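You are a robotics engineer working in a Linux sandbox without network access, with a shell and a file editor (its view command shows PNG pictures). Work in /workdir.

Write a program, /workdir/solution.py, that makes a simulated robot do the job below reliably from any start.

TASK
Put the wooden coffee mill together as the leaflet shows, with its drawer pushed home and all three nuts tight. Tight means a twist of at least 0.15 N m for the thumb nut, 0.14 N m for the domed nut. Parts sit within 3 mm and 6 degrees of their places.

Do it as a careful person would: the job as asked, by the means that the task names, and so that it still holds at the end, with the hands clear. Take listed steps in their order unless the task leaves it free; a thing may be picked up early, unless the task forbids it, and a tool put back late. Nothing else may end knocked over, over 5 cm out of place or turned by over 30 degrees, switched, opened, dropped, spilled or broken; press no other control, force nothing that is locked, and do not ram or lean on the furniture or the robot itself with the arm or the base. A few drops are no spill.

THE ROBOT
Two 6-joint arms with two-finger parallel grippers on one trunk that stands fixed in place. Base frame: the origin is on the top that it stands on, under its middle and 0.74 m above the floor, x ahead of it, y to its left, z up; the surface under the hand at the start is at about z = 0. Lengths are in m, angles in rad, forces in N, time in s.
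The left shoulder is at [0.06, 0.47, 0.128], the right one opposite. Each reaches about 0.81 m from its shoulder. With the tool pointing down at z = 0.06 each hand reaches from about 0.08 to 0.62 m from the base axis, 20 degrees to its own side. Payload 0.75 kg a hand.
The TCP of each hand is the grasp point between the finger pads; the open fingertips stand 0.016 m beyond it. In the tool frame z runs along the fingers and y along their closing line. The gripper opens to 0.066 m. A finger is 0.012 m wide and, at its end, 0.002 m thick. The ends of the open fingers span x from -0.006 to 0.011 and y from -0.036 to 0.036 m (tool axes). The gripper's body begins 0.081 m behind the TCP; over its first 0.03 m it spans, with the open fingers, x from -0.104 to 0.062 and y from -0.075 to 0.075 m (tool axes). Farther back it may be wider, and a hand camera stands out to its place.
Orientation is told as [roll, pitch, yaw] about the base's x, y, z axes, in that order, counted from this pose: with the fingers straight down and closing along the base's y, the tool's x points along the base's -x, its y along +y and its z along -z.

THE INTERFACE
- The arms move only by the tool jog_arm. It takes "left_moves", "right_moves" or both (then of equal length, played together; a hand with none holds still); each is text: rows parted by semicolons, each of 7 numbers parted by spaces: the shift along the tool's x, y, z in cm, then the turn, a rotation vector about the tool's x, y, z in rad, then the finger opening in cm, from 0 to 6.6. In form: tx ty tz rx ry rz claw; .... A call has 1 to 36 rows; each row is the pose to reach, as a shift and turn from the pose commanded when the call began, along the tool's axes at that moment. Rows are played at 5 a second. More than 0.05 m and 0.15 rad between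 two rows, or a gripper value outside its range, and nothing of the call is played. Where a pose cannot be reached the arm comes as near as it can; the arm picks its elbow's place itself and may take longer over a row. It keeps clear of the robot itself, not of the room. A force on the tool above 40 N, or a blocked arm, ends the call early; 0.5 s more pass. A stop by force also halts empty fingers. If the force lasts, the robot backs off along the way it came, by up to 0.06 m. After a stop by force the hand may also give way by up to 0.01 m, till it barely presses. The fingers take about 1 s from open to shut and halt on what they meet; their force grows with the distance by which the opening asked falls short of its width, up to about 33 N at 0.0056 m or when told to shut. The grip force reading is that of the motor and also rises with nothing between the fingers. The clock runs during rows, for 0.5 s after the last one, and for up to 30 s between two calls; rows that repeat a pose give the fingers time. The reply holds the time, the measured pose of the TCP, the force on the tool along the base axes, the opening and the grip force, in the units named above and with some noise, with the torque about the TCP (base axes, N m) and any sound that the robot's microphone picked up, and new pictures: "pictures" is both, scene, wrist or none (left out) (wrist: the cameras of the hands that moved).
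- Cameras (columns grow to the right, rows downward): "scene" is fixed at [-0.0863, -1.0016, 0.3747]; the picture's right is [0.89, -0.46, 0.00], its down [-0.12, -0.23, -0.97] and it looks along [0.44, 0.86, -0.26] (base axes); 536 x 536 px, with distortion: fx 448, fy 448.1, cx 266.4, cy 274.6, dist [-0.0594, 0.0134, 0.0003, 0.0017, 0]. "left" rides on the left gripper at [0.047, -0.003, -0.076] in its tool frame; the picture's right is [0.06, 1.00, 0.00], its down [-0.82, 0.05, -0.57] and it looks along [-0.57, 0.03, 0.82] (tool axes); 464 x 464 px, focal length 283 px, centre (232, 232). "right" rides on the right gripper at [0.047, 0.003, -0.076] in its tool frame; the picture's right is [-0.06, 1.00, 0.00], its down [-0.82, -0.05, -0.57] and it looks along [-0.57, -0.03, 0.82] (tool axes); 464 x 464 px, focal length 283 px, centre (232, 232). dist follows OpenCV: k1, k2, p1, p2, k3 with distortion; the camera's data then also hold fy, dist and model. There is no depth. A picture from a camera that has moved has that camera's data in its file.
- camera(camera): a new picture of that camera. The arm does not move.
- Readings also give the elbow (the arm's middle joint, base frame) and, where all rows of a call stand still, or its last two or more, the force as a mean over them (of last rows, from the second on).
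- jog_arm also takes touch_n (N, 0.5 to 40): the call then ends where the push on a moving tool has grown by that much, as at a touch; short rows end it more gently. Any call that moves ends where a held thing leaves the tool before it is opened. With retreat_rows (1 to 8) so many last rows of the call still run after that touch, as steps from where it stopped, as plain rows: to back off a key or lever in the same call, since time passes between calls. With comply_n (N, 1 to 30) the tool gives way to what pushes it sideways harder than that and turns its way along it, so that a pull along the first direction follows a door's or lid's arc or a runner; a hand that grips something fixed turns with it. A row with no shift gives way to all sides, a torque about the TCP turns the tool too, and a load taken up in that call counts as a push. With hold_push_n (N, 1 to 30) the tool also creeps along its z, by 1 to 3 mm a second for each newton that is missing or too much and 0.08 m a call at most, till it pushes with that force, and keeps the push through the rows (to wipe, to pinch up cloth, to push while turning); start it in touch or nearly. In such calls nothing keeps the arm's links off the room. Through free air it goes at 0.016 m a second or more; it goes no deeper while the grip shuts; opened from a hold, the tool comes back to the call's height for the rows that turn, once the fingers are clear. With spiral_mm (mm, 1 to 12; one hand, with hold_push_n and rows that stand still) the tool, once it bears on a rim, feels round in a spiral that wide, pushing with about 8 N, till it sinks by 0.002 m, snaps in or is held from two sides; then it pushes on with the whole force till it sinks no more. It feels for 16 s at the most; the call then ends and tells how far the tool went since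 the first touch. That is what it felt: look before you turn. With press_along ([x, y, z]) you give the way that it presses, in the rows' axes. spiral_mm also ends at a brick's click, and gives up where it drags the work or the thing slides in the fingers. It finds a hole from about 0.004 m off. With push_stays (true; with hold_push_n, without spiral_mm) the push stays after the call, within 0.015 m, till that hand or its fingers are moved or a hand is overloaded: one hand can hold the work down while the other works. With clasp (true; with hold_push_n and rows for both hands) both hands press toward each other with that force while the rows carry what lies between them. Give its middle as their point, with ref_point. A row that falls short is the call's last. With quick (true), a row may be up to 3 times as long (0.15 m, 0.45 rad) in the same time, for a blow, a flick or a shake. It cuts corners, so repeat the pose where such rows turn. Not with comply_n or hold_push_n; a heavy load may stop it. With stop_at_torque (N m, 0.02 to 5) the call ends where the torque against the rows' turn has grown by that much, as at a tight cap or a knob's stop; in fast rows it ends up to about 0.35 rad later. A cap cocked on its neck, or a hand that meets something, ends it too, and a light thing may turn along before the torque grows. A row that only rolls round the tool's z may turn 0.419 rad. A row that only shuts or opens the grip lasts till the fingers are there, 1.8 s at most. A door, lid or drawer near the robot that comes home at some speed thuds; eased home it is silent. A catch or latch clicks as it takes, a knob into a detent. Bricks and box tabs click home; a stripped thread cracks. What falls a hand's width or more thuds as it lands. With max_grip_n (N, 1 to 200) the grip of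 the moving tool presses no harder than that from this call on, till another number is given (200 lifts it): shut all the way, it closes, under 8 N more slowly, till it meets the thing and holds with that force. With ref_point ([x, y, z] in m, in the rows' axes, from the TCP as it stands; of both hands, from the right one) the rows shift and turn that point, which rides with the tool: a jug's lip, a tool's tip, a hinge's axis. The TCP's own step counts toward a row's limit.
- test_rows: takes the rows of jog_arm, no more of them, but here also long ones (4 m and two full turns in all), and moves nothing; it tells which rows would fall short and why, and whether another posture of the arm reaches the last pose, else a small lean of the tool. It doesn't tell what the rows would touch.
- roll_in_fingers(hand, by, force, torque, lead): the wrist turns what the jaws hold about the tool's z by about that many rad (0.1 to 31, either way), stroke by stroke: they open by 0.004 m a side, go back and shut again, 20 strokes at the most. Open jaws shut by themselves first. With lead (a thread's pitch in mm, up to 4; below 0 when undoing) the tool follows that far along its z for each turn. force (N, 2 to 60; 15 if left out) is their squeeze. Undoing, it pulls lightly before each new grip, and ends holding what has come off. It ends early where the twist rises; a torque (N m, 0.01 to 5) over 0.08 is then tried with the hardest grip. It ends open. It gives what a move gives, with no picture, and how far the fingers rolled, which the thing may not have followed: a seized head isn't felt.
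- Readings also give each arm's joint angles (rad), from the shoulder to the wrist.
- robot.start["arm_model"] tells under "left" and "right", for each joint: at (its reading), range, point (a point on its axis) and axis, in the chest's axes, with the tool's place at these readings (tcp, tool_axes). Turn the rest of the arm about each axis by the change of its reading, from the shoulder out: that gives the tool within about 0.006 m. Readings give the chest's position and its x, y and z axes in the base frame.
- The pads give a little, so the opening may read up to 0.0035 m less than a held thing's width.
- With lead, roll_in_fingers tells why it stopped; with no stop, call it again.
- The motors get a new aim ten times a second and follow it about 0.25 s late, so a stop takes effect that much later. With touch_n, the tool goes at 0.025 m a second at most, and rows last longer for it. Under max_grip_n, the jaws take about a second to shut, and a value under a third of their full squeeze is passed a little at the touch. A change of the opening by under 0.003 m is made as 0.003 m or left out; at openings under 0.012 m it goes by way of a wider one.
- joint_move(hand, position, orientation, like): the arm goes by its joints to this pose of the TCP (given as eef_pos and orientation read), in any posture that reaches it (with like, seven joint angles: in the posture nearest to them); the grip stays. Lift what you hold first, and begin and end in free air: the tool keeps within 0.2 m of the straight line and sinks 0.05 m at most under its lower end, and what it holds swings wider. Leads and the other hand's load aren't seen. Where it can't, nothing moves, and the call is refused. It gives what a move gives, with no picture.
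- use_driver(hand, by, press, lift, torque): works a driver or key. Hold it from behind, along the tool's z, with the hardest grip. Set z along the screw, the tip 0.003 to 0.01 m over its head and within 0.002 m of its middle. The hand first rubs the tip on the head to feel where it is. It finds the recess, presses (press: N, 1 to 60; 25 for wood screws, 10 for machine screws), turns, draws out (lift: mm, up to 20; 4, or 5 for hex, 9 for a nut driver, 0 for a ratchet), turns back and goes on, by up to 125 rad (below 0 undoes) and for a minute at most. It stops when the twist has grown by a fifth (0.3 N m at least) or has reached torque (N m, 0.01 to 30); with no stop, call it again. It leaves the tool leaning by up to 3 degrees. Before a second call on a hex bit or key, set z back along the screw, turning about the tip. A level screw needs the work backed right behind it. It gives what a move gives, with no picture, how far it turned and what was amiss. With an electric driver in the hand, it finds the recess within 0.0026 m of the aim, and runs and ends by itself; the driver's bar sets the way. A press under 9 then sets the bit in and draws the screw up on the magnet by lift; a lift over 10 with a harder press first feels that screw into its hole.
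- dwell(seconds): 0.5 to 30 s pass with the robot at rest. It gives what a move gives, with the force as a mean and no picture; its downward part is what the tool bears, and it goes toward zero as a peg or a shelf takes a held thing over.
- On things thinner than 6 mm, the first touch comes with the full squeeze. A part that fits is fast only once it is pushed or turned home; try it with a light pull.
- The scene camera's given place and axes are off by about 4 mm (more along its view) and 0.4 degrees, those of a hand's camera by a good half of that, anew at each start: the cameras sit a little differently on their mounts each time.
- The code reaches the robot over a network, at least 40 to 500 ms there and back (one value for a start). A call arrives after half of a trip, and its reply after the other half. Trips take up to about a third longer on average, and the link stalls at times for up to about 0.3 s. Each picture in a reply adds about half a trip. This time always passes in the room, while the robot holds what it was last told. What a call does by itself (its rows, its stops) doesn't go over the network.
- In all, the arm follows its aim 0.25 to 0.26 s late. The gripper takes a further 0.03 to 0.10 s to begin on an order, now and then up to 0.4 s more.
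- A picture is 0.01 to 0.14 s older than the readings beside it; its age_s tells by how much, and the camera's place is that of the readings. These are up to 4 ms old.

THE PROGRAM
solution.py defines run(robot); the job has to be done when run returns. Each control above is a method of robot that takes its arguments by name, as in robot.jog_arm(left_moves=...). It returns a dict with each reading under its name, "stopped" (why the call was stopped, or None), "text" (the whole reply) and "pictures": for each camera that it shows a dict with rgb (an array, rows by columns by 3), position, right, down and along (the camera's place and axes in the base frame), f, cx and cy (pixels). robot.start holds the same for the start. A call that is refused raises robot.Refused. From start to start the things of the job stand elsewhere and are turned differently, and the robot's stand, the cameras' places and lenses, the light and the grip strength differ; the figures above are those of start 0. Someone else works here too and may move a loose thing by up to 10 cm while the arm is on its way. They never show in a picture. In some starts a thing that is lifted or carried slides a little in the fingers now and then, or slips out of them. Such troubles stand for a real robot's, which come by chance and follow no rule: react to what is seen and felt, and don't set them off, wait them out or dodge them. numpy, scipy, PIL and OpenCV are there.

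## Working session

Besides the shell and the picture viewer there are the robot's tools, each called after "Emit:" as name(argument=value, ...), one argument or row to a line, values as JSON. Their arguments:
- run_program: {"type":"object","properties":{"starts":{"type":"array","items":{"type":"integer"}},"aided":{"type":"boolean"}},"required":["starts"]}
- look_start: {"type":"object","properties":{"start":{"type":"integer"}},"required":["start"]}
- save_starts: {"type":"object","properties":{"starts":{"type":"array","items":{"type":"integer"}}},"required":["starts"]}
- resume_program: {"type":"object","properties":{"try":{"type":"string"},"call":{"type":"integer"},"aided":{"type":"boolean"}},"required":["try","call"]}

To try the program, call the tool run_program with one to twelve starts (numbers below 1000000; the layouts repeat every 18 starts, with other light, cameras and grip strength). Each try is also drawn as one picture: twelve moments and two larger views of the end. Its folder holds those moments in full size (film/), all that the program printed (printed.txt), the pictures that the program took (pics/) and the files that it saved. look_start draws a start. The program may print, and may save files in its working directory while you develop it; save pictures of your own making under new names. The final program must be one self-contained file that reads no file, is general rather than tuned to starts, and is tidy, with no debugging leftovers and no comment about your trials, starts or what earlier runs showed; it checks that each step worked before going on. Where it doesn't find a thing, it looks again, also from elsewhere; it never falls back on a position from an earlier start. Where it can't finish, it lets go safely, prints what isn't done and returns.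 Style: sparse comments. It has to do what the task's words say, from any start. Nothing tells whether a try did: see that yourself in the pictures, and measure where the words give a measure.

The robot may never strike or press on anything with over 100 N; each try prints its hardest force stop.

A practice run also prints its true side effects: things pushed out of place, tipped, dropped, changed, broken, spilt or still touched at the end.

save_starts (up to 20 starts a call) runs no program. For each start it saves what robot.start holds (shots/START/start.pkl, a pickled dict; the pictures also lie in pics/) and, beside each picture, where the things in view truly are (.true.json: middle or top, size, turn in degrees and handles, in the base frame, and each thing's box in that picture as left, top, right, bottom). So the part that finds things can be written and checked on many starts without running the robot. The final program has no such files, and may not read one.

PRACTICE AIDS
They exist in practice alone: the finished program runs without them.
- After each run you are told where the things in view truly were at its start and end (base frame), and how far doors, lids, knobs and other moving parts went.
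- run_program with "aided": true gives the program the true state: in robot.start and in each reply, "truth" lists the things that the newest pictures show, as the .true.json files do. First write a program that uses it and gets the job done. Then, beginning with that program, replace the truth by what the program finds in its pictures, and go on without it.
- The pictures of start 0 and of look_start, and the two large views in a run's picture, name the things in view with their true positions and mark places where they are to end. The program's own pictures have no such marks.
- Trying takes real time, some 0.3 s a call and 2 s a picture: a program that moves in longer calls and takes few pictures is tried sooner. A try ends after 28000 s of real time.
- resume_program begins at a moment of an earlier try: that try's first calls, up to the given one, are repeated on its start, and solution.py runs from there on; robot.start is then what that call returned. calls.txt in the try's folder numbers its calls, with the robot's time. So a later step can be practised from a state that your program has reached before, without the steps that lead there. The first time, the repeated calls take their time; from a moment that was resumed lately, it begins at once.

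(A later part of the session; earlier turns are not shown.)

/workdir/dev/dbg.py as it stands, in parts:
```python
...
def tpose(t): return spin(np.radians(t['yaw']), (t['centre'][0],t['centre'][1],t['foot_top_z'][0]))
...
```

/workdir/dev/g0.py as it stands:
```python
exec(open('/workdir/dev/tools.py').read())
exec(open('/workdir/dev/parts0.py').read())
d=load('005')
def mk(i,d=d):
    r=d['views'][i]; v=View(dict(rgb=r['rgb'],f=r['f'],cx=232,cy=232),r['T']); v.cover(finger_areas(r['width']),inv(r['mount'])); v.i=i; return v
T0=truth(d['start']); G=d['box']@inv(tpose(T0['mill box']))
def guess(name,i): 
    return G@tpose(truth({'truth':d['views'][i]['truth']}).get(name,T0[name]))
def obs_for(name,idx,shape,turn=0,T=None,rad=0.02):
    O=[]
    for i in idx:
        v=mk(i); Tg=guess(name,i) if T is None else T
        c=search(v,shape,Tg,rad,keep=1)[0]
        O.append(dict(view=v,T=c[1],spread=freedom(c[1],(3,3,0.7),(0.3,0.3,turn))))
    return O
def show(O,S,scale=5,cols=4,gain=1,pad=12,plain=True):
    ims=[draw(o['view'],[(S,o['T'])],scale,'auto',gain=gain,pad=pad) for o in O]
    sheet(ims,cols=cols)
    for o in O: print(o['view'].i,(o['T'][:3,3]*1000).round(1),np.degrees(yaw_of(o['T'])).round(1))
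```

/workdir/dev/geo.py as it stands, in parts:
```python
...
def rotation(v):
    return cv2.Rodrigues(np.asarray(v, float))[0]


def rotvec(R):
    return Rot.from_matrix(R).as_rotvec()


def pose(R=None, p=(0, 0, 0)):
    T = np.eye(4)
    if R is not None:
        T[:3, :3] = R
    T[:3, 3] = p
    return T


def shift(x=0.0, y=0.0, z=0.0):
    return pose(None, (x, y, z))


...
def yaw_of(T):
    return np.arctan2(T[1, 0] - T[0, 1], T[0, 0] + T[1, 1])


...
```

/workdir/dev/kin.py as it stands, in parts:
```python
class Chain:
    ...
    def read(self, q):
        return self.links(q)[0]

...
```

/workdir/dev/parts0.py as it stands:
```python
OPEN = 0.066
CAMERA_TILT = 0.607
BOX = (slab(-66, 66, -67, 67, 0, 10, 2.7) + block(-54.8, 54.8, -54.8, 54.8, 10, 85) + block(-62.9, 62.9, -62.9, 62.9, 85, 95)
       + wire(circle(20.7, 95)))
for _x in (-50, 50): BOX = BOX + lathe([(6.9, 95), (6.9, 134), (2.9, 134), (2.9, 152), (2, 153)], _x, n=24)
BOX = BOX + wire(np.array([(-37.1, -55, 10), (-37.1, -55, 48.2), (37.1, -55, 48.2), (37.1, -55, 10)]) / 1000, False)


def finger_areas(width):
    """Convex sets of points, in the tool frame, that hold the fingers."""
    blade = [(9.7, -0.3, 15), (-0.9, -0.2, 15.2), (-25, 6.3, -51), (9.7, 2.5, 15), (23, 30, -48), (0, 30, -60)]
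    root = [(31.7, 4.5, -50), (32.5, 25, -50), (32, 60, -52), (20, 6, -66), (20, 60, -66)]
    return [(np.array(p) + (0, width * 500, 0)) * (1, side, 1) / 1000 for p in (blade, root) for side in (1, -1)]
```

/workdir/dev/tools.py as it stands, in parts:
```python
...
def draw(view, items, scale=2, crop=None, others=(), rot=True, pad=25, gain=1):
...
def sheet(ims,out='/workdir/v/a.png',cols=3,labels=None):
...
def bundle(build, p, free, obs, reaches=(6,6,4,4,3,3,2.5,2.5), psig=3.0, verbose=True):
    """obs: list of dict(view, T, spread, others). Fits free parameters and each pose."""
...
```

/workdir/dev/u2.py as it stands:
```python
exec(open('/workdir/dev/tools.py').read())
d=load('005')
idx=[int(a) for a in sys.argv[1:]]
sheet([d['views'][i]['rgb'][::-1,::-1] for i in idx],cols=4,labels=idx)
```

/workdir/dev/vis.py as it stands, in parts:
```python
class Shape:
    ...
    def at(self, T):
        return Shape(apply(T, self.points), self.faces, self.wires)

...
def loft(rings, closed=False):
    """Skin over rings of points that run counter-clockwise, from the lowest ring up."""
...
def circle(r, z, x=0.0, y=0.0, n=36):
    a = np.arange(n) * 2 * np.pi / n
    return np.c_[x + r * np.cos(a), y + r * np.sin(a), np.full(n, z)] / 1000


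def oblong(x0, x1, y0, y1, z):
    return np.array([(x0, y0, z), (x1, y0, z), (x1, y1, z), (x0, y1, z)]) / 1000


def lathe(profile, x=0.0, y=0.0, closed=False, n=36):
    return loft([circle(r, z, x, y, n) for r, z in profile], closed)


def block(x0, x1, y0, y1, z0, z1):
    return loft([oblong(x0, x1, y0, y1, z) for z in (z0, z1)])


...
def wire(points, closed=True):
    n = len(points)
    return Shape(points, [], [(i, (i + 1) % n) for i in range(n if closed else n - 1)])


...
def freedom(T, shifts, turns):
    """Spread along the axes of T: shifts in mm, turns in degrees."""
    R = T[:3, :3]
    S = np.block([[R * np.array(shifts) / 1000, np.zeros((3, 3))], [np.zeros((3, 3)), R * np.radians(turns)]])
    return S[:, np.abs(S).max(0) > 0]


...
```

View /workdir/v/a.png

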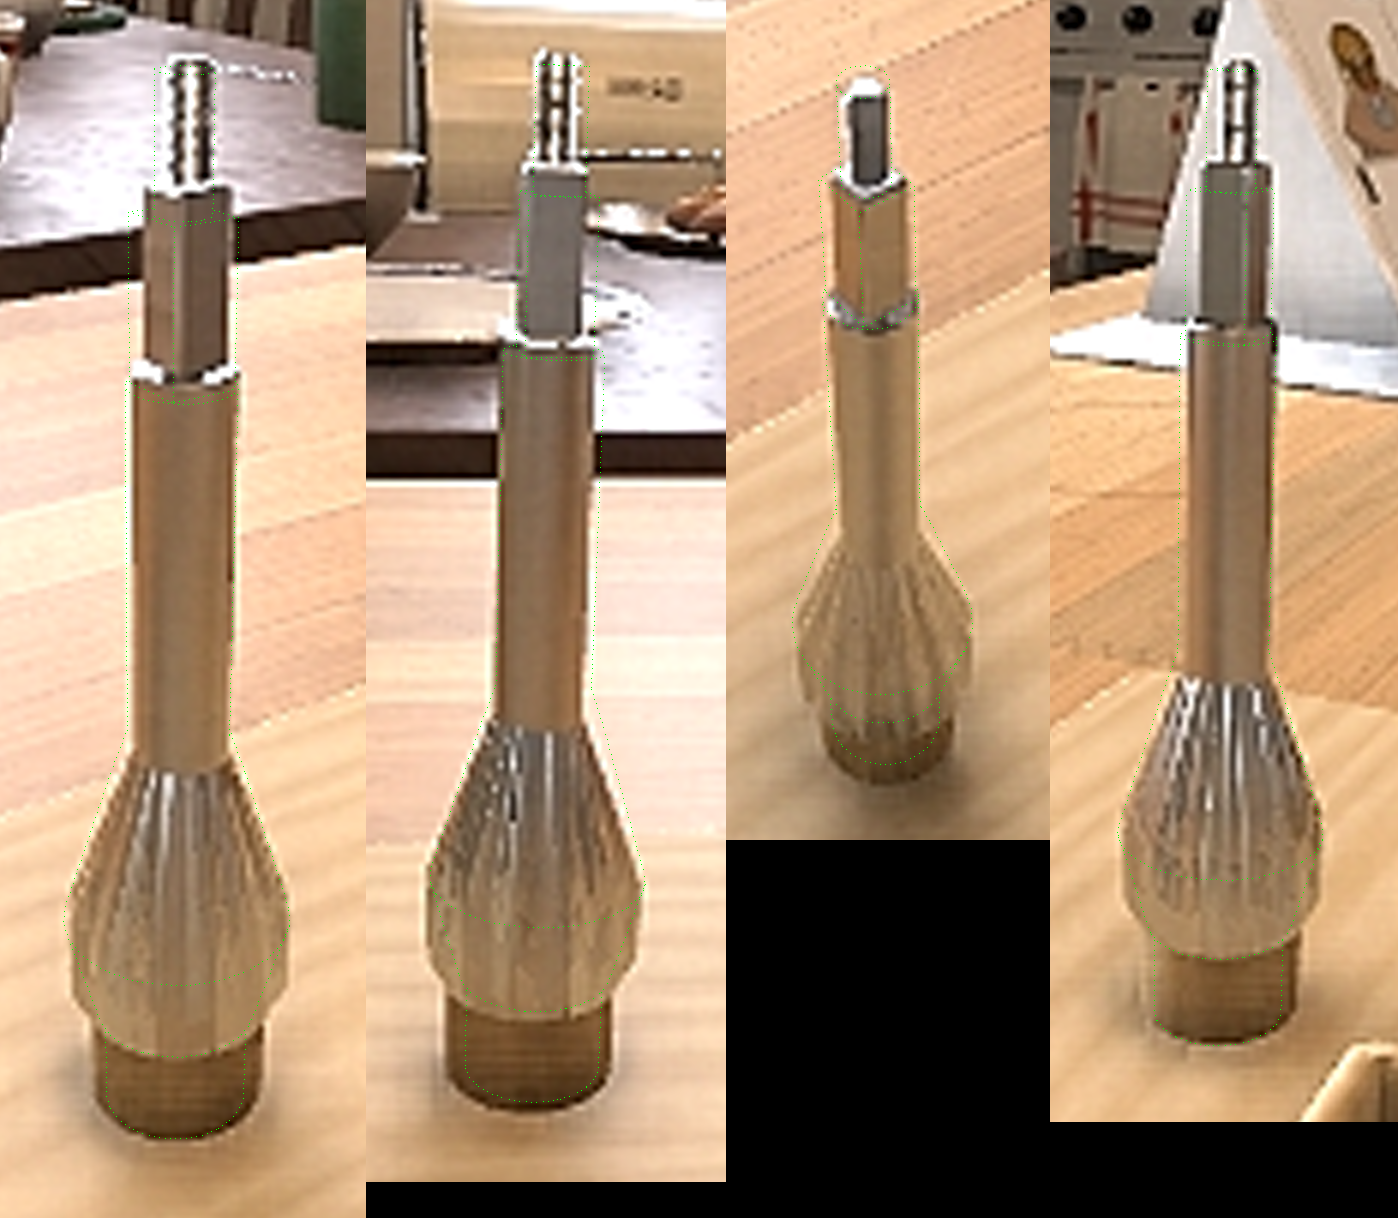

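```bash
cd /workdir; export OMP_NUM_THREADS=1; cat > dev/g3.py <<'E'
exec(open('/workdir/dev/g0.py').read())
def sq(a,z0,z1): return block(-a,a,-a,a,z0,z1)
def shaft(p): return lathe([(p['r0'],p['z0']),(p['r1'],p['z1']),(p['r3'],p['z3']),(p['r3'],p['z4'])],n=24)+sq(p['a'],p['z4'],p['z5'])+lathe([(p['r5'],p['z5']),(p['r5'],p['h'])],n=16)+lathe([(p['rs'],-2),(p['rs'],12)],n=24)
p=dict(r0=13.5,z0=14,r1=13.8,z1=26,r3=5.3,z3=47,z4=95.5,a=3.5,z5=114.5,r5=2.8,h=126,rs=11)
O=obs_for('burr shaft',[59,60,61,62],shaft(p),turn=3,rad=0.004)
for o in O: o['spread']=freedom(o['T'],(3,3,0.3),(1,1,3))
p=bundle(shaft,p,list(p),O,reaches=(3,3,2.5,2.5,2,2))
for o in O: print(o['T'][:3,3],np.degrees(rotvec(o['T'][:3,:3])))
E
python3 dev/g3.py; python3 dev/u2.py 28 29 30 31 32 33 34 35 36 37 38 39 40 41 42 43
```

```text
r0=13.19(0.25), z0=13.06(0.38), r1=13.88(0.21), z1=25.77(0.80), r3=5.60(0.06), z3=48.66(0.63), z4=95.37(0.27), a=3.21(0.06), z5=114.82(0.24), r5=1.85(0.10), h=126.98(0.28), rs=11.11(0.17) | scores [0.86 0.86 0.8  0.87]
[0.3921 0.1864 0.012 ] [  0.211   -0.0584 -87.8573]
[0.3926 0.1861 0.0119] [  0.1405  -0.3773 -87.6966]
[0.3913 0.1863 0.012 ] [  0.1275  -0.3133 -89.7436]
[0.3914 0.1857 0.0121] [  0.3478  -0.0018 -88.2645]
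```

View /workdir/v/a.png

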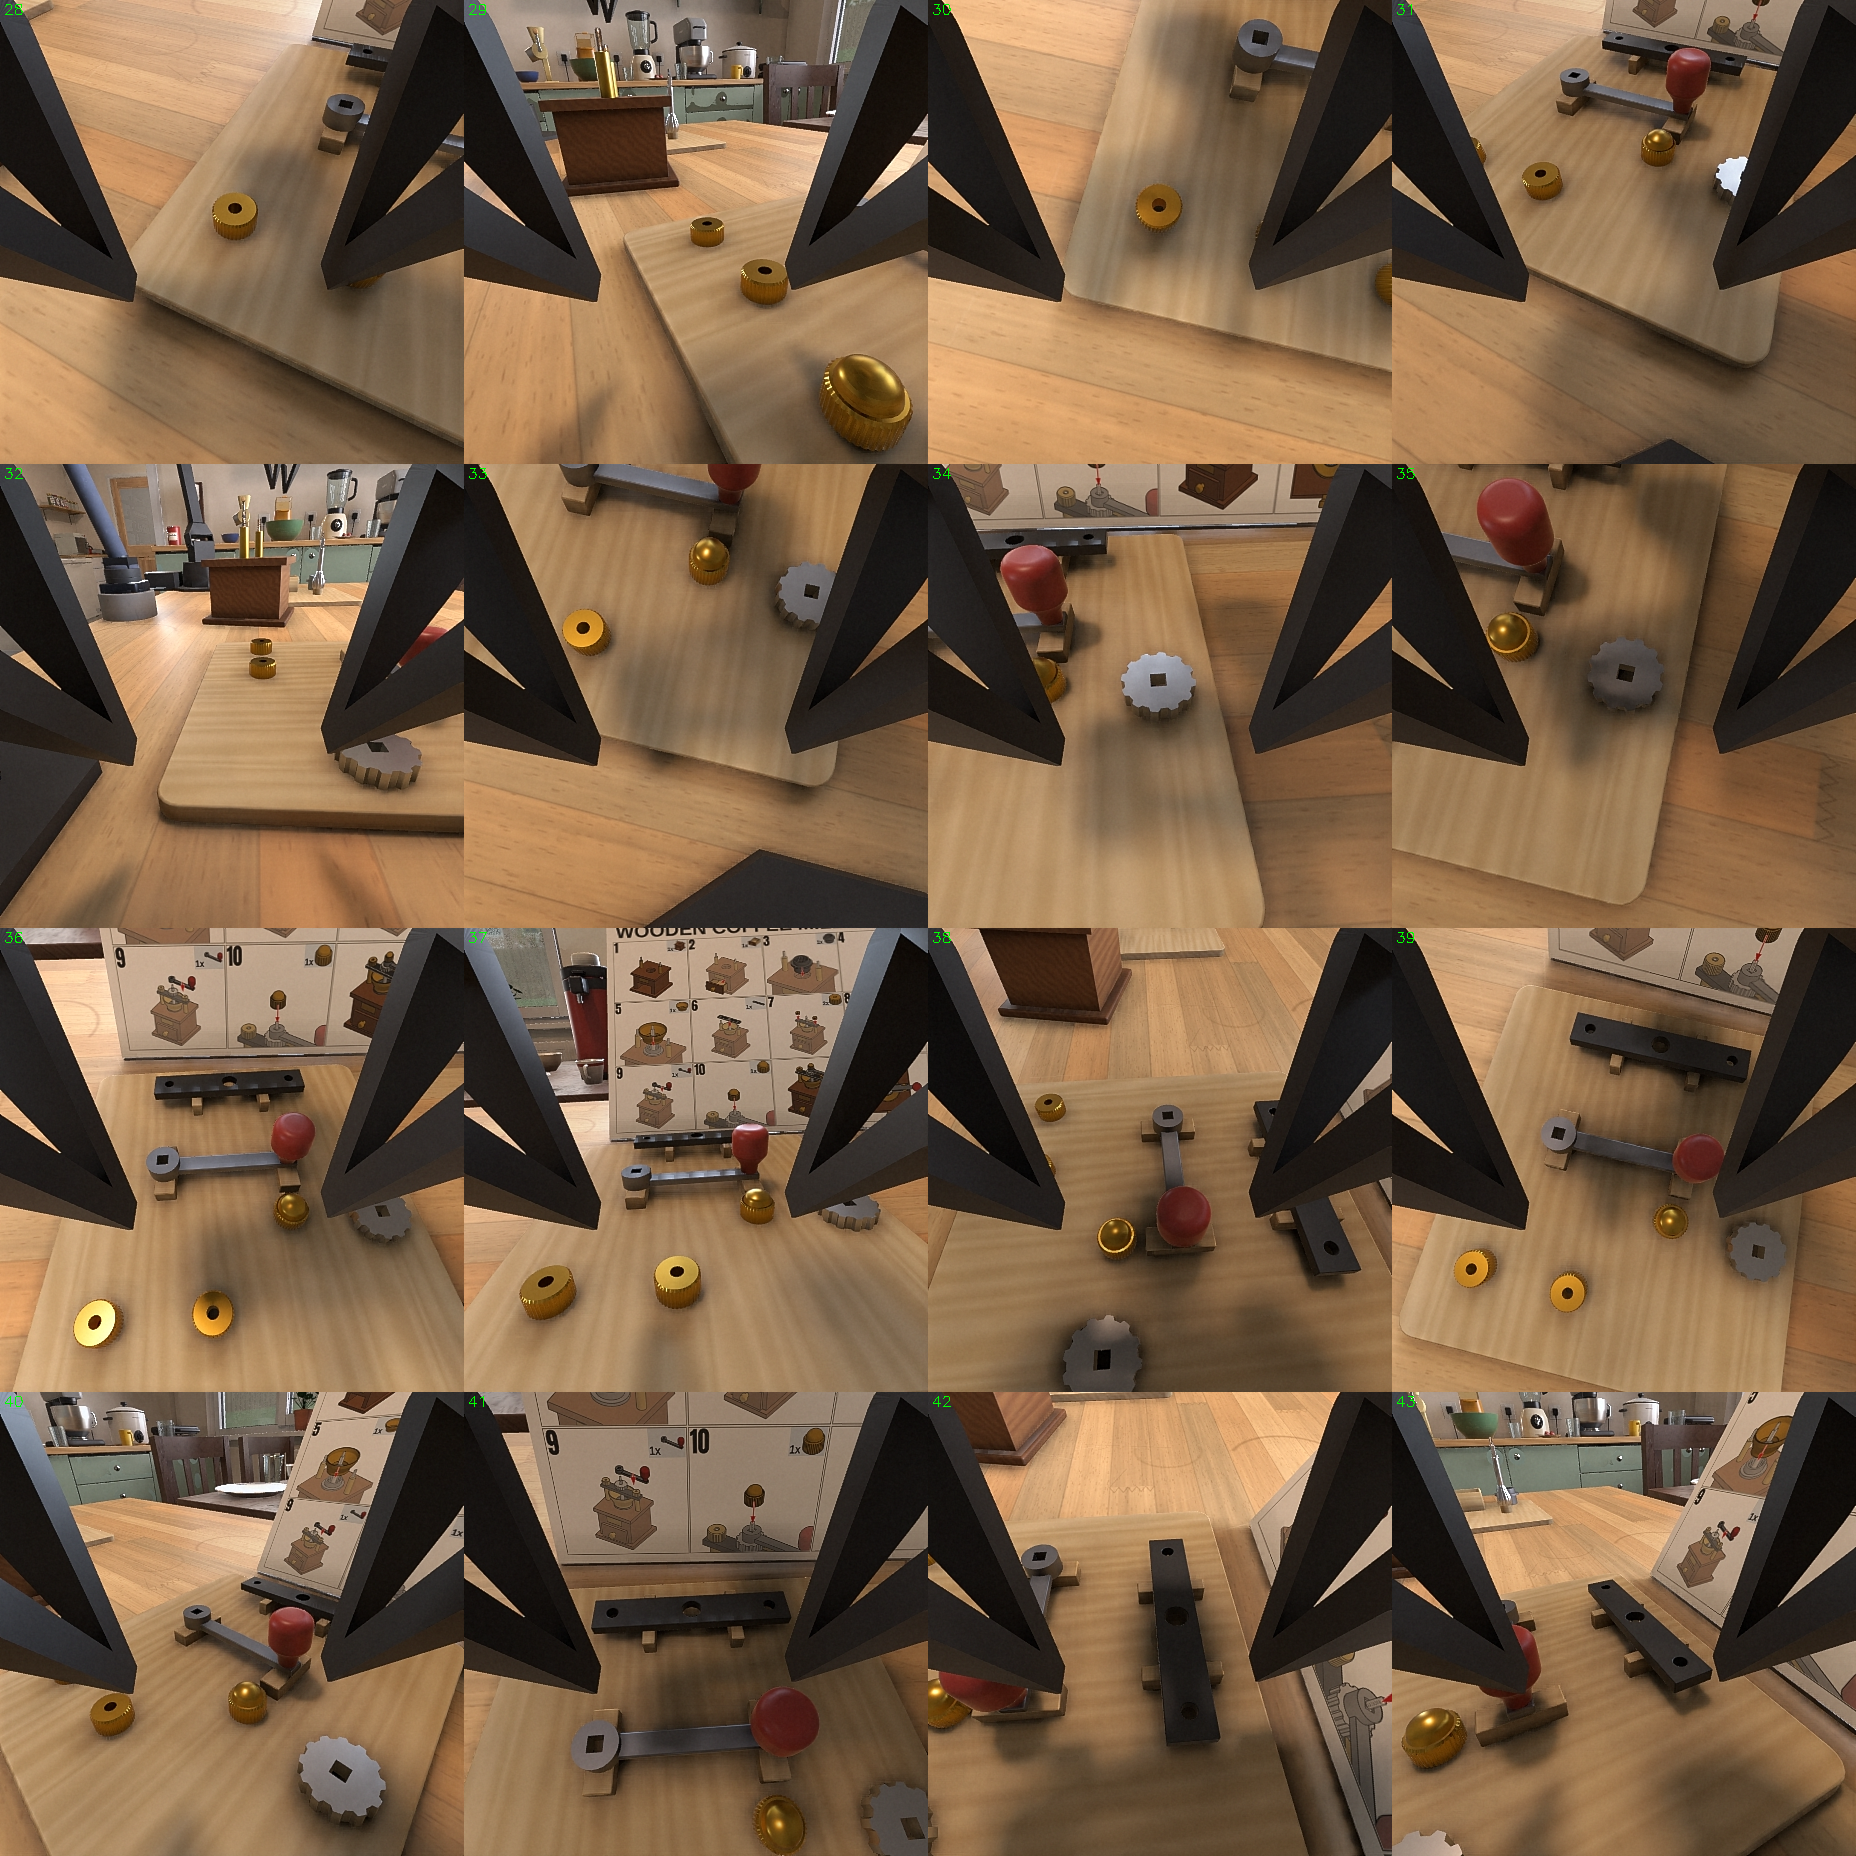

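```bash
cd /workdir; export OMP_NUM_THREADS=1; cat > dev/g4.py <<'E'
exec(open('/workdir/dev/g0.py').read())
ims=[]
def add(O,S,k,scale=6,gain=1.5):
    for o in O[:k]: ims.append(draw(o['view'],[(S,o['T'])],scale,'auto',gain=gain,pad=8))
    print([ (tuple((o['T'][:3,3]*1000).round(1)),np.degrees(yaw_of(o['T'])).round(1)) for o in O])
def nut(p): return lathe([(p['r'],0),(p['r'],p['h']),(p['i'],p['h']),(p['i'],0)],closed=True,n=28)
p=dict(r=11,h=12,i=3.3); O=obs_for('thumb nut',[28,30,37,29,36],nut(p),rad=0.005)
p=bundle(nut,p,list(p),O); add(O,nut(p),3)
def dome(p): return lathe([(p['r'],0),(p['r'],p['z'])]+[(p['a']*np.cos(t),p['z']+(p['h']-p['z'])*np.sin(t)) for t in np.radians([0,20,40,60,80])],n=28)
p=dict(r=11,z=11,a=9,h=19); O=obs_for('domed nut',[29,35,37,40,38,33,31],dome(p),rad=0.005)
p=bundle(dome,p,list(p),O); add(O,dome(p),4)
def collar(p):
    a=(np.arange(12)[:,None]*30+p['ph']+np.array([-p['w'],-p['w'],p['w'],p['w']])).ravel()*np.pi/180; r=np.tile([p['ri'],p['r'],p['r'],p['ri']],12)
    return loft([np.c_[r*np.cos(a),r*np.sin(a),np.full(48,z)]/1000 for z in (0,p['h'])])+wire(oblong(-p['a'],p['a'],-p['a'],p['a'],p['h']+0.02))
p=dict(r=17.5,ri=15.7,w=9,ph=0,h=9,a=3.7); O=obs_for('notched collar',[34,35,40,39],collar(p),turn=2,rad=0.005)
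p=bundle(collar,p,[k for k in p if k!='ph'],O); add(O,collar(p),3,5)
sheet(ims,cols=4)
E
python3 dev/g4.py
```

```text
r=10.22(0.05), h=12.24(0.15), i=3.25(0.07) | scores [0.79 0.66 0.77 0.76 0.78]
[((np.float64(255.1), np.float64(-252.2), np.float64(10.0)), np.float64(-89.2)), ((np.float64(254.9), np.float64(-252.4), np.float64(10.6)), np.float64(-89.2)), ((np.float64(256.2), np.float64(-251.1), np.float64(10.0)), np.float64(-89.2)), ((np.float64(255.7), np.float64(-251.4), np.float64(9.7)), np.float64(-89.2)), ((np.float64(254.6), np.float64(-252.5), np.float64(9.8)), np.float64(-89.2))]
r=11.16(0.05), z=9.99(0.11), a=9.28(0.05), h=19.21(0.19) | scores [0.68 0.53 0.69 0.7  0.55 0.68 0.7 ]
[((np.float64(247.5), np.float64(-373.1), np.float64(10.6)), np.float64(-89.2)), ((np.float64(313.0), np.float64(-363.1), np.float64(9.8)), np.float64(-89.2)), ((np.float64(315.5), np.float64(-364.8), np.float64(9.9)), np.float64(-89.2)), ((np.float64(312.9), np.float64(-363.6), np.float64(10.0)), np.float64(-89.2)), ((np.float64(310.8), np.float64(-363.3), np.float64(9.7)), np.float64(-89.2)), ((np.float64(314.2), np.float64(-364.0), np.float64(10.2)), np.float64(-89.2)), ((np.float64(315.5), np.float64(-363.7), np.float64(10.1)), np.float64(-89.2))]
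r=18.04(0.09), ri=16.91(0.14), w=12.14(0.16), h=7.72(0.26), a=2.32(0.12) | scores [0.16 0.15 0.17 0.17]
[((np.float64(305.4), np.float64(-425.6), np.float64(9.9)), np.float64(-87.0)), ((np.float64(307.2), np.float64(-421.2), np.float64(10.0)), np.float64(-90.4)), ((np.float64(306.7), np.float64(-422.5), np.float64(10.1)), np.float64(-90.5)), ((np.float64(308.5), np.float64(-423.6), np.float64(10.1)), np.float64(-88.9))]
```

View /workdir/v/a.png

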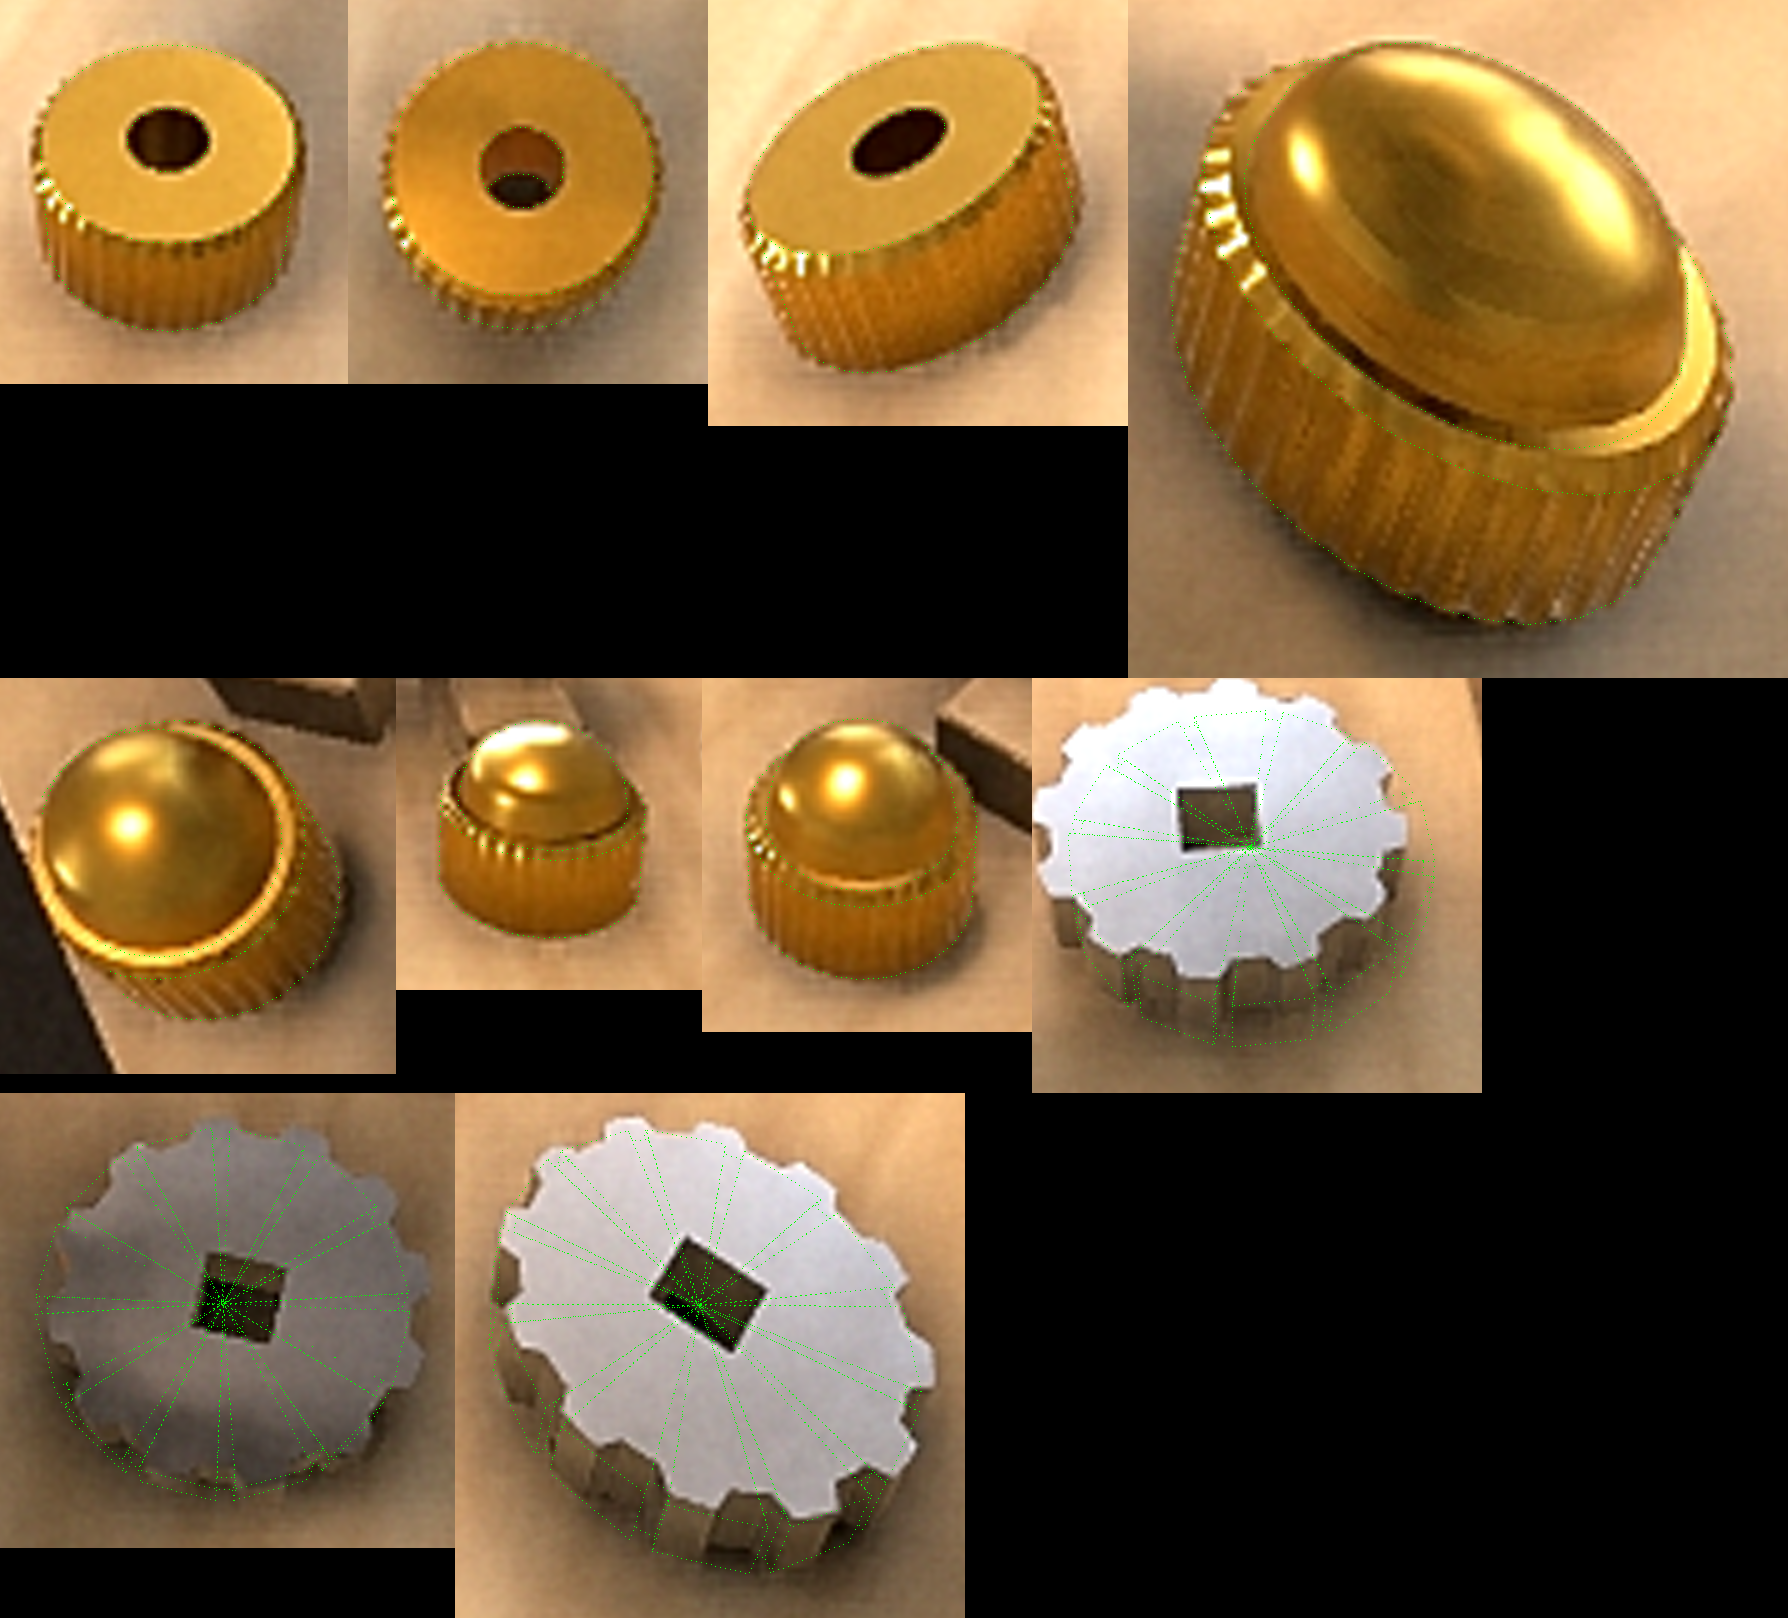

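```bash
cd /workdir; export OMP_NUM_THREADS=1; cat > dev/g5.py <<'E'
exec(open('/workdir/dev/g0.py').read())
ims=[]
def add(O,S,k,scale=6,gain=1.5):
    for o in O[:k]: ims.append(draw(o['view'],[(S,o['T'])],scale,'auto',gain=gain,pad=8))
    print(np.array([ np.r_[o['T'][:3,3]*1000,np.degrees(yaw_of(o['T']))] for o in O]).round(1).tolist())
def collar(p):
    a=(np.arange(12)[:,None]*30+np.array([-p['w2'],-p['w'],p['w'],p['w2']])).ravel()*np.pi/180; r=np.tile([p['ri'],p['r'],p['r'],p['ri']],12)
    return loft([np.c_[r*np.cos(a),r*np.sin(a),np.full(48,z)]/1000 for z in (0,p['h'])])+wire(oblong(-p['a'],p['a'],-p['a'],p['a'],p['h']+0.02))
p=dict(r=17.5,ri=15.7,w=5,w2=9,h=9,a=3.7); O=obs_for('notched collar',[34,35,40,39],collar(p),turn=2,rad=0.005)
p=bundle(collar,p,list(p),O); add(O,collar(p),3,4)
def bridge(p): return block(-p['l'],p['l'],-p['w'],p['w'],0,p['h'])+wire(circle(p['rc'],p['h']+.02))+wire(circle(p['rs'],p['h']+.02,p['x']))+wire(circle(p['rs'],p['h']+.02,-p['x']))
p=dict(l=61,w=11,h=7,rc=6,rs=3.7,x=50); O=obs_for('shaft bridge',[42,41,43,39,36],bridge(p),turn=2,rad=0.005)
p=bundle(bridge,p,list(p),O); add(O,bridge(p),2,4,3)
def crank(p): return (lathe([(p['rh'],0),(p['rh'],p['hh'])],n=28)+wire(oblong(-p['a'],p['a'],-p['a'],p['a'],p['hh']+0.02))+block(9,p['xe'],-p['w'],p['w'],p['b0'],p['b1'])
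   +lathe([(p['k0'],p['b1']),(p['k0'],p['y0']),(p['k1'],p['y1']),(p['k2'],p['y2']),(p['k3'],p['y3']),(p['k4'],p['h'])],p['x'],n=24))
p=dict(rh=10,hh=9,a=3.7,xe=94,w=6,b0=2,b1=7,k0=7,y0=12,k1=11,y1=20,k2=13,y2=33,k3=11,y3=38.5,k4=7,h=40,x=86)
O=obs_for('mill crank',[37,36,40,38,39,41,35],crank(p),turn=2,rad=0.005,T=G@tpose(T0['mill crank'])@shift(-0.0445))
p=bundle(crank,p,list(p),O); add(O,crank(p),4,4)
sheet(ims,cols=3)
E
python3 dev/g5.py
```

```text
r=16.58(0.07), ri=18.35(0.07), w=5.26(0.27), w2=9.54(0.19), h=9.00(0.19), a=3.85(0.06) | scores [0.7  0.66 0.73 0.68]
[[308.0, -422.7, 10.3, -83.9], [307.8, -422.6, 10.2, -83.9], [307.5, -422.7, 9.9, -83.7], [307.0, -423.6, 9.7, -84.2]]
l=62.72(0.16), w=10.96(0.04), h=6.85(0.11), rc=6.35(0.09), rs=3.67(0.08), x=50.66(0.16) | scores [0.78 0.84 0.83 0.84 0.91]
[[426.1, -330.5, 22.8, -89.3], [427.0, -330.9, 22.0, -89.3], [426.8, -328.9, 22.1, -89.1], [427.5, -330.8, 21.7, -89.1], [428.2, -331.0, 21.8, -89.0]]
rh=11.13(0.05), hh=11.09(0.22), a=3.80(0.07), xe=92.63(0.26), w=5.54(0.04), b0=0.21(0.26), b1=5.29(0.24), k0=6.09(0.13), y0=10.76(0.38), k1=13.09(0.08), y1=20.42(0.30), k2=13.00(0.13), y2=32.28(1.78), k3=13.23(0.06), y3=34.58(0.27), k4=10.32(0.08), h=39.81(0.25), x=85.82(0.21) | scores [0.77 0.73 0.7  0.67 0.67 0.72 0.59]
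[[349.6, -280.8, 20.7, -89.5], [348.0, -281.3, 19.5, -89.1], [348.0, -280.6, 19.8, -89.3], [347.4, -280.9, 20.2, -89.5], [347.4, -281.4, 19.9, -89.1], [347.2, -281.2, 20.0, -89.2], [348.1, -280.4, 20.2, -89.1]]
```

View /workdir/v/a.png

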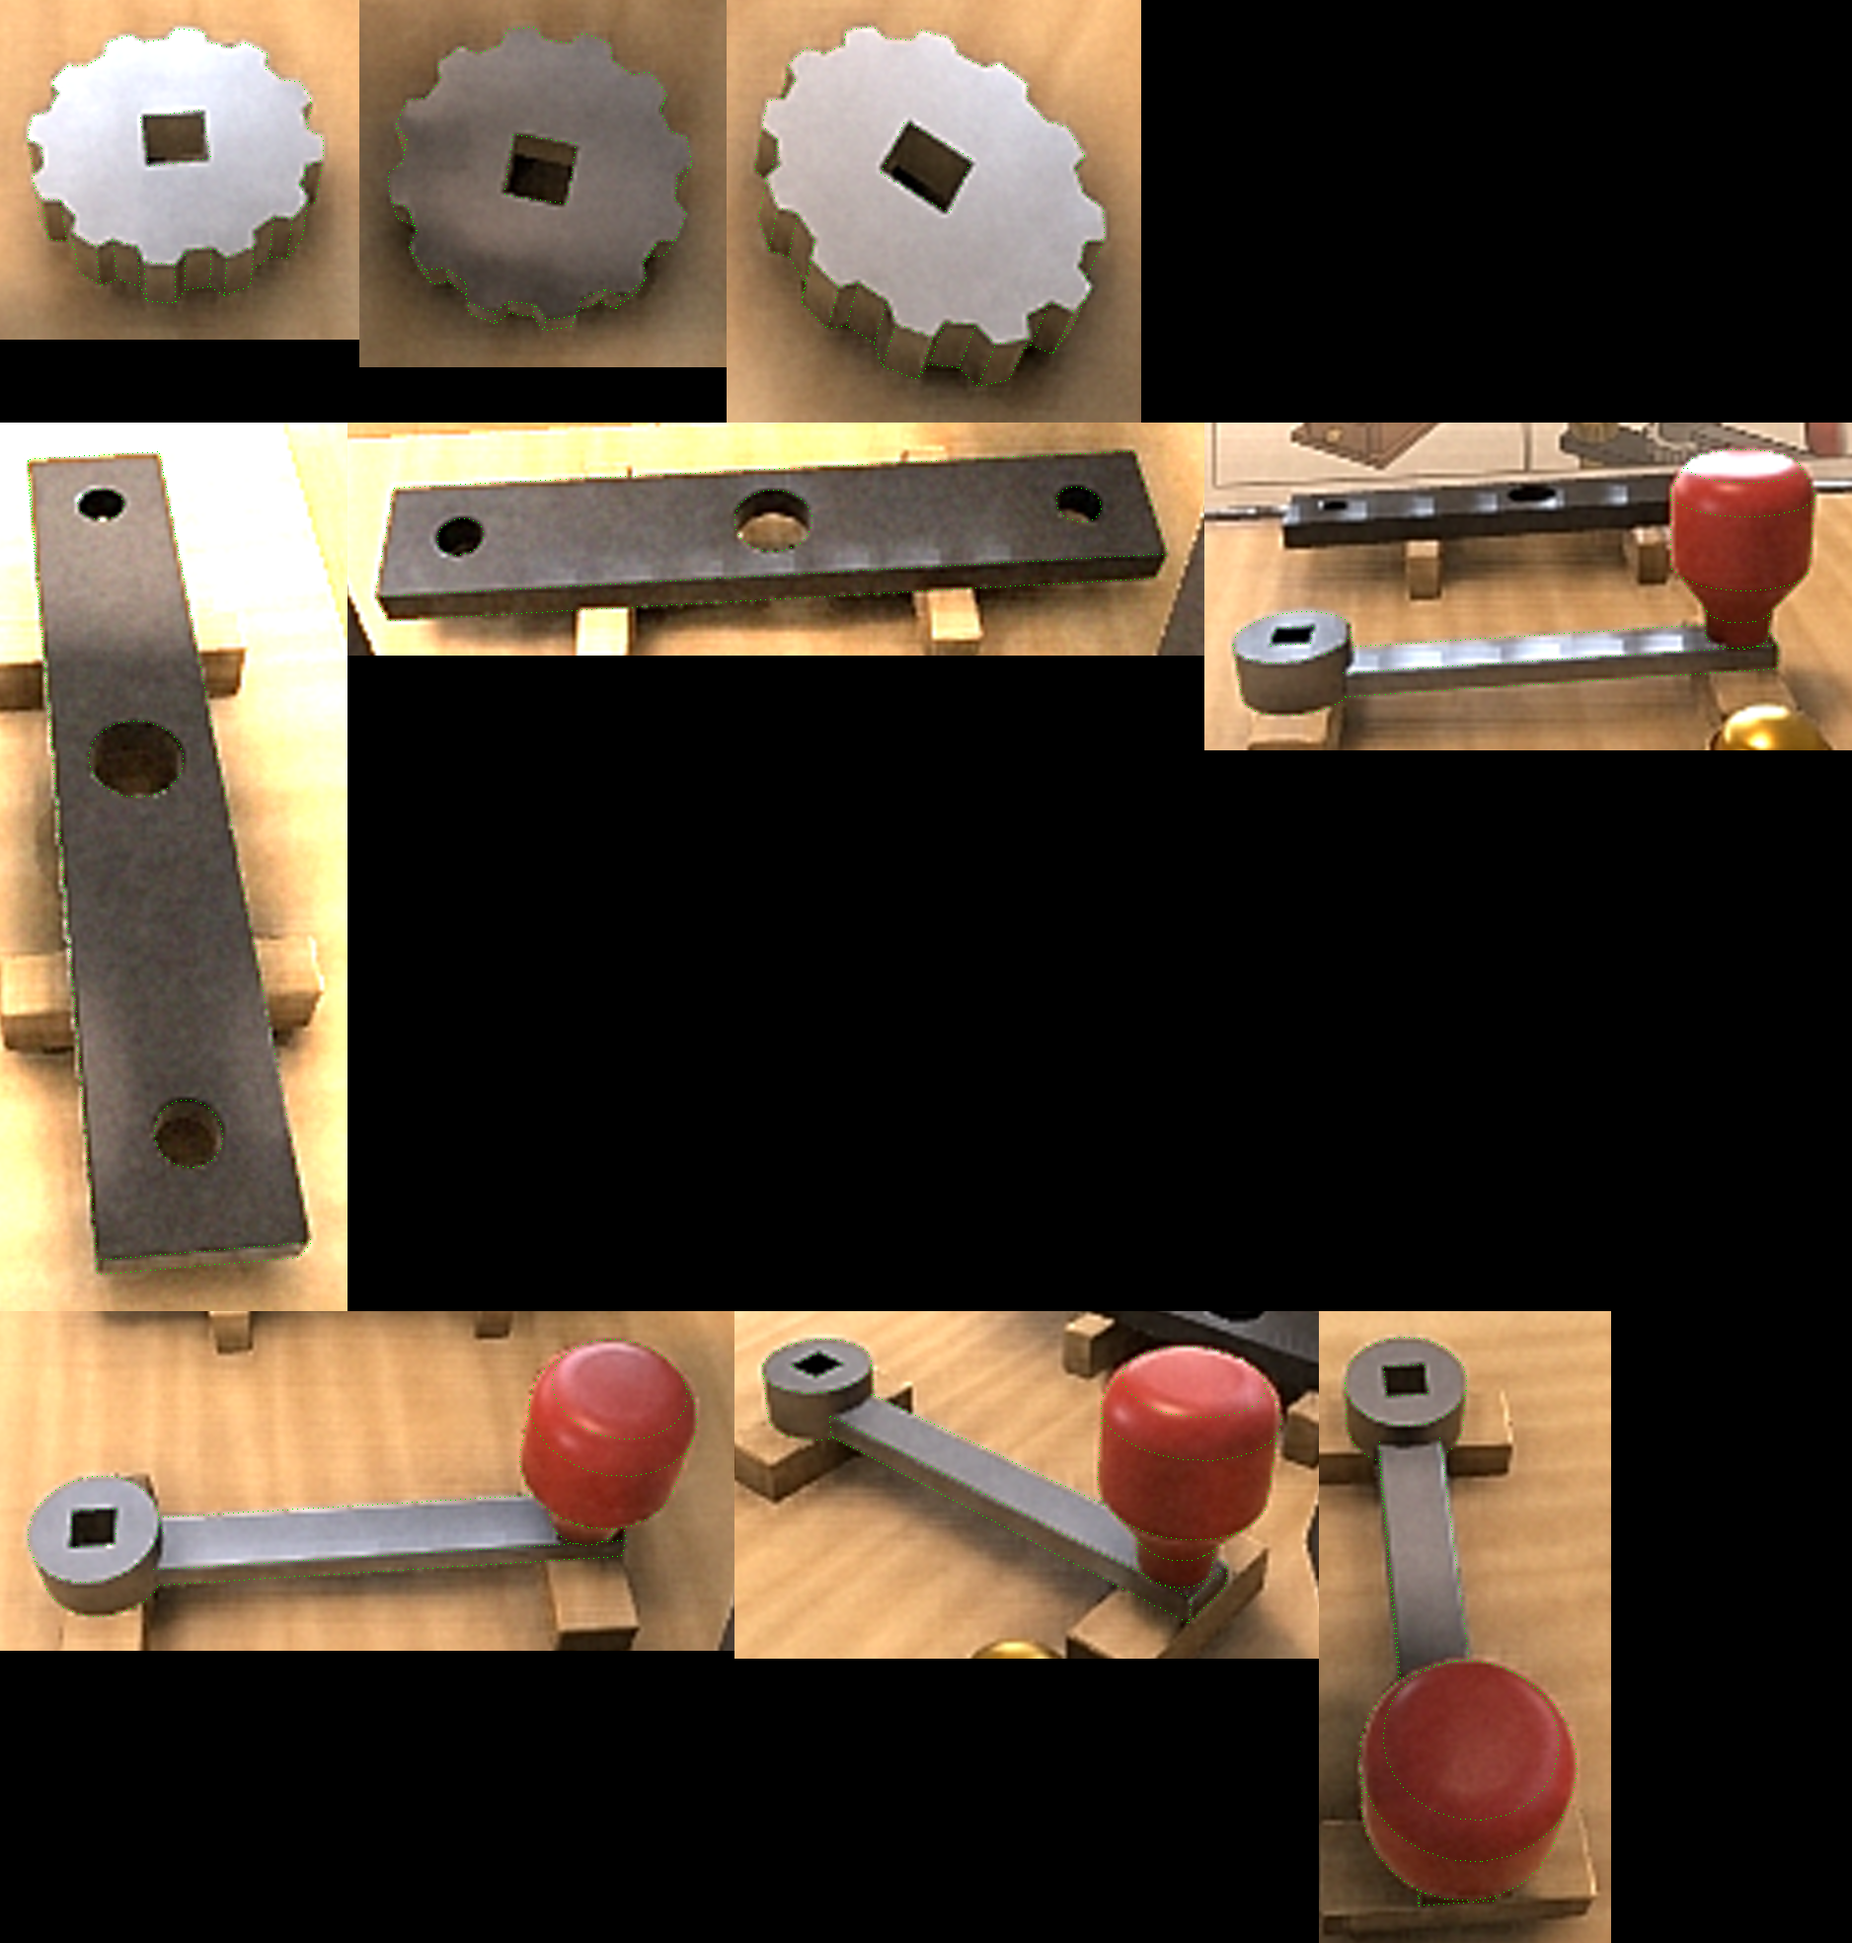

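```bash
cd /workdir; export OMP_NUM_THREADS=1; cat > dev/g6.py <<'E'
exec(open('/workdir/dev/g0.py').read())
ims=[]
def add(O,S,k,scale=6,gain=1.5):
    for o in O[:k]: ims.append(draw(o['view'],[(S,o['T'])],scale,'auto',gain=gain,pad=8))
    print(np.array([ np.r_[o['T'][:3,3]*1000,np.degrees(yaw_of(o['T']))] for o in O]).round(1).tolist())
def collar(p):
    a=(np.arange(12)[:,None]*30+p['ph']+np.array([-p['w2'],-p['w'],p['w'],p['w2']])).ravel()*np.pi/180; r=np.tile([p['ri'],p['r'],p['r'],p['ri']],12)
    return loft([np.c_[r*np.cos(a),r*np.sin(a),np.full(48,z)]/1000 for z in (0,p['h'])])+wire(oblong(-p['a'],p['a'],-p['a'],p['a'],p['h']+0.02))
p=dict(r=18.2,ri=16.4,w=5.4,w2=9.7,h=9,a=3.8,ph=20.3); O=obs_for('notched collar',[34,35,40,39],collar(p),turn=0.2,rad=0.005)
p=bundle(collar,p,list(p),O)
def drawer(p):
    body=loft([oblong(-p['w'],p['w'],p['y0'],p['y1'],0),oblong(-p['w'],p['w'],p['y0'],p['y1'],p['h']),oblong(-p['wi'],p['wi'],p['yi0'],p['yi1'],p['h']),oblong(-p['wi'],p['wi'],p['yi0'],p['yi1'],p['zf'])][::1])
    knob=lathe([(p['ks'],0),(p['ks'],p['k0']),(p['kr'],p['k0']),(p['kr'],p['k1'])],n=24).at(pose(rotation((np.pi/2,0,0)),(0,p['yp']/1000,p['kz']/1000)))
    return body+block(-p['pw'],p['pw'],p['yp'],p['y0'],p['p0'],p['p1'])+knob
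p=dict(w=36,y0=-36,y1=63,h=36,wi=32,yi0=-33,yi1=59,zf=4,pw=43,yp=-43,p0=0,p1=42,ks=5,k0=12,kr=11,k1=20,kz=21)
O=obs_for('grounds drawer',[49,50,51,52,53,54,58,62],drawer(p),turn=1,rad=0.003)
p=bundle(drawer,p,list(p),O); add(O,drawer(p),8,2,1.2)
sheet(ims,cols=4)
E
python3 dev/g6.py
```

```text
r=18.35(0.07), ri=16.57(0.07), w=5.48(0.19), w2=9.65(0.26), h=9.02(0.19), a=3.84(0.06), ph=20.51(0.18) | scores [0.72 0.7  0.75 0.7 ]
w=35.61(0.09), y0=-36.39(0.84), y1=61.66(0.86), h=35.99(0.15), wi=32.45(0.08), yi0=-33.57(0.84), yi1=59.76(0.86), zf=3.46(0.18), pw=42.66(0.11), yp=-42.94(0.84), p0=0.40(0.22), p1=41.89(0.16), ks=4.74(0.10), k0=11.27(0.10), kr=8.89(0.06), k1=20.13(0.12), kz=21.96(0.19) | scores [0.67 0.65 0.73 0.7  0.68 0.63 0.74 0.55]
[[290.1, 269.7, 10.1, -89.0], [289.5, 269.9, 9.9, -89.2], [289.7, 270.0, 10.2, -89.3], [290.0, 267.7, 9.6, -89.2], [289.8, 269.6, 9.7, -89.1], [289.0, 269.7, 10.2, -89.0], [290.1, 269.7, 10.6, -88.7], [289.3, 269.9, 9.8, -89.0]]
```

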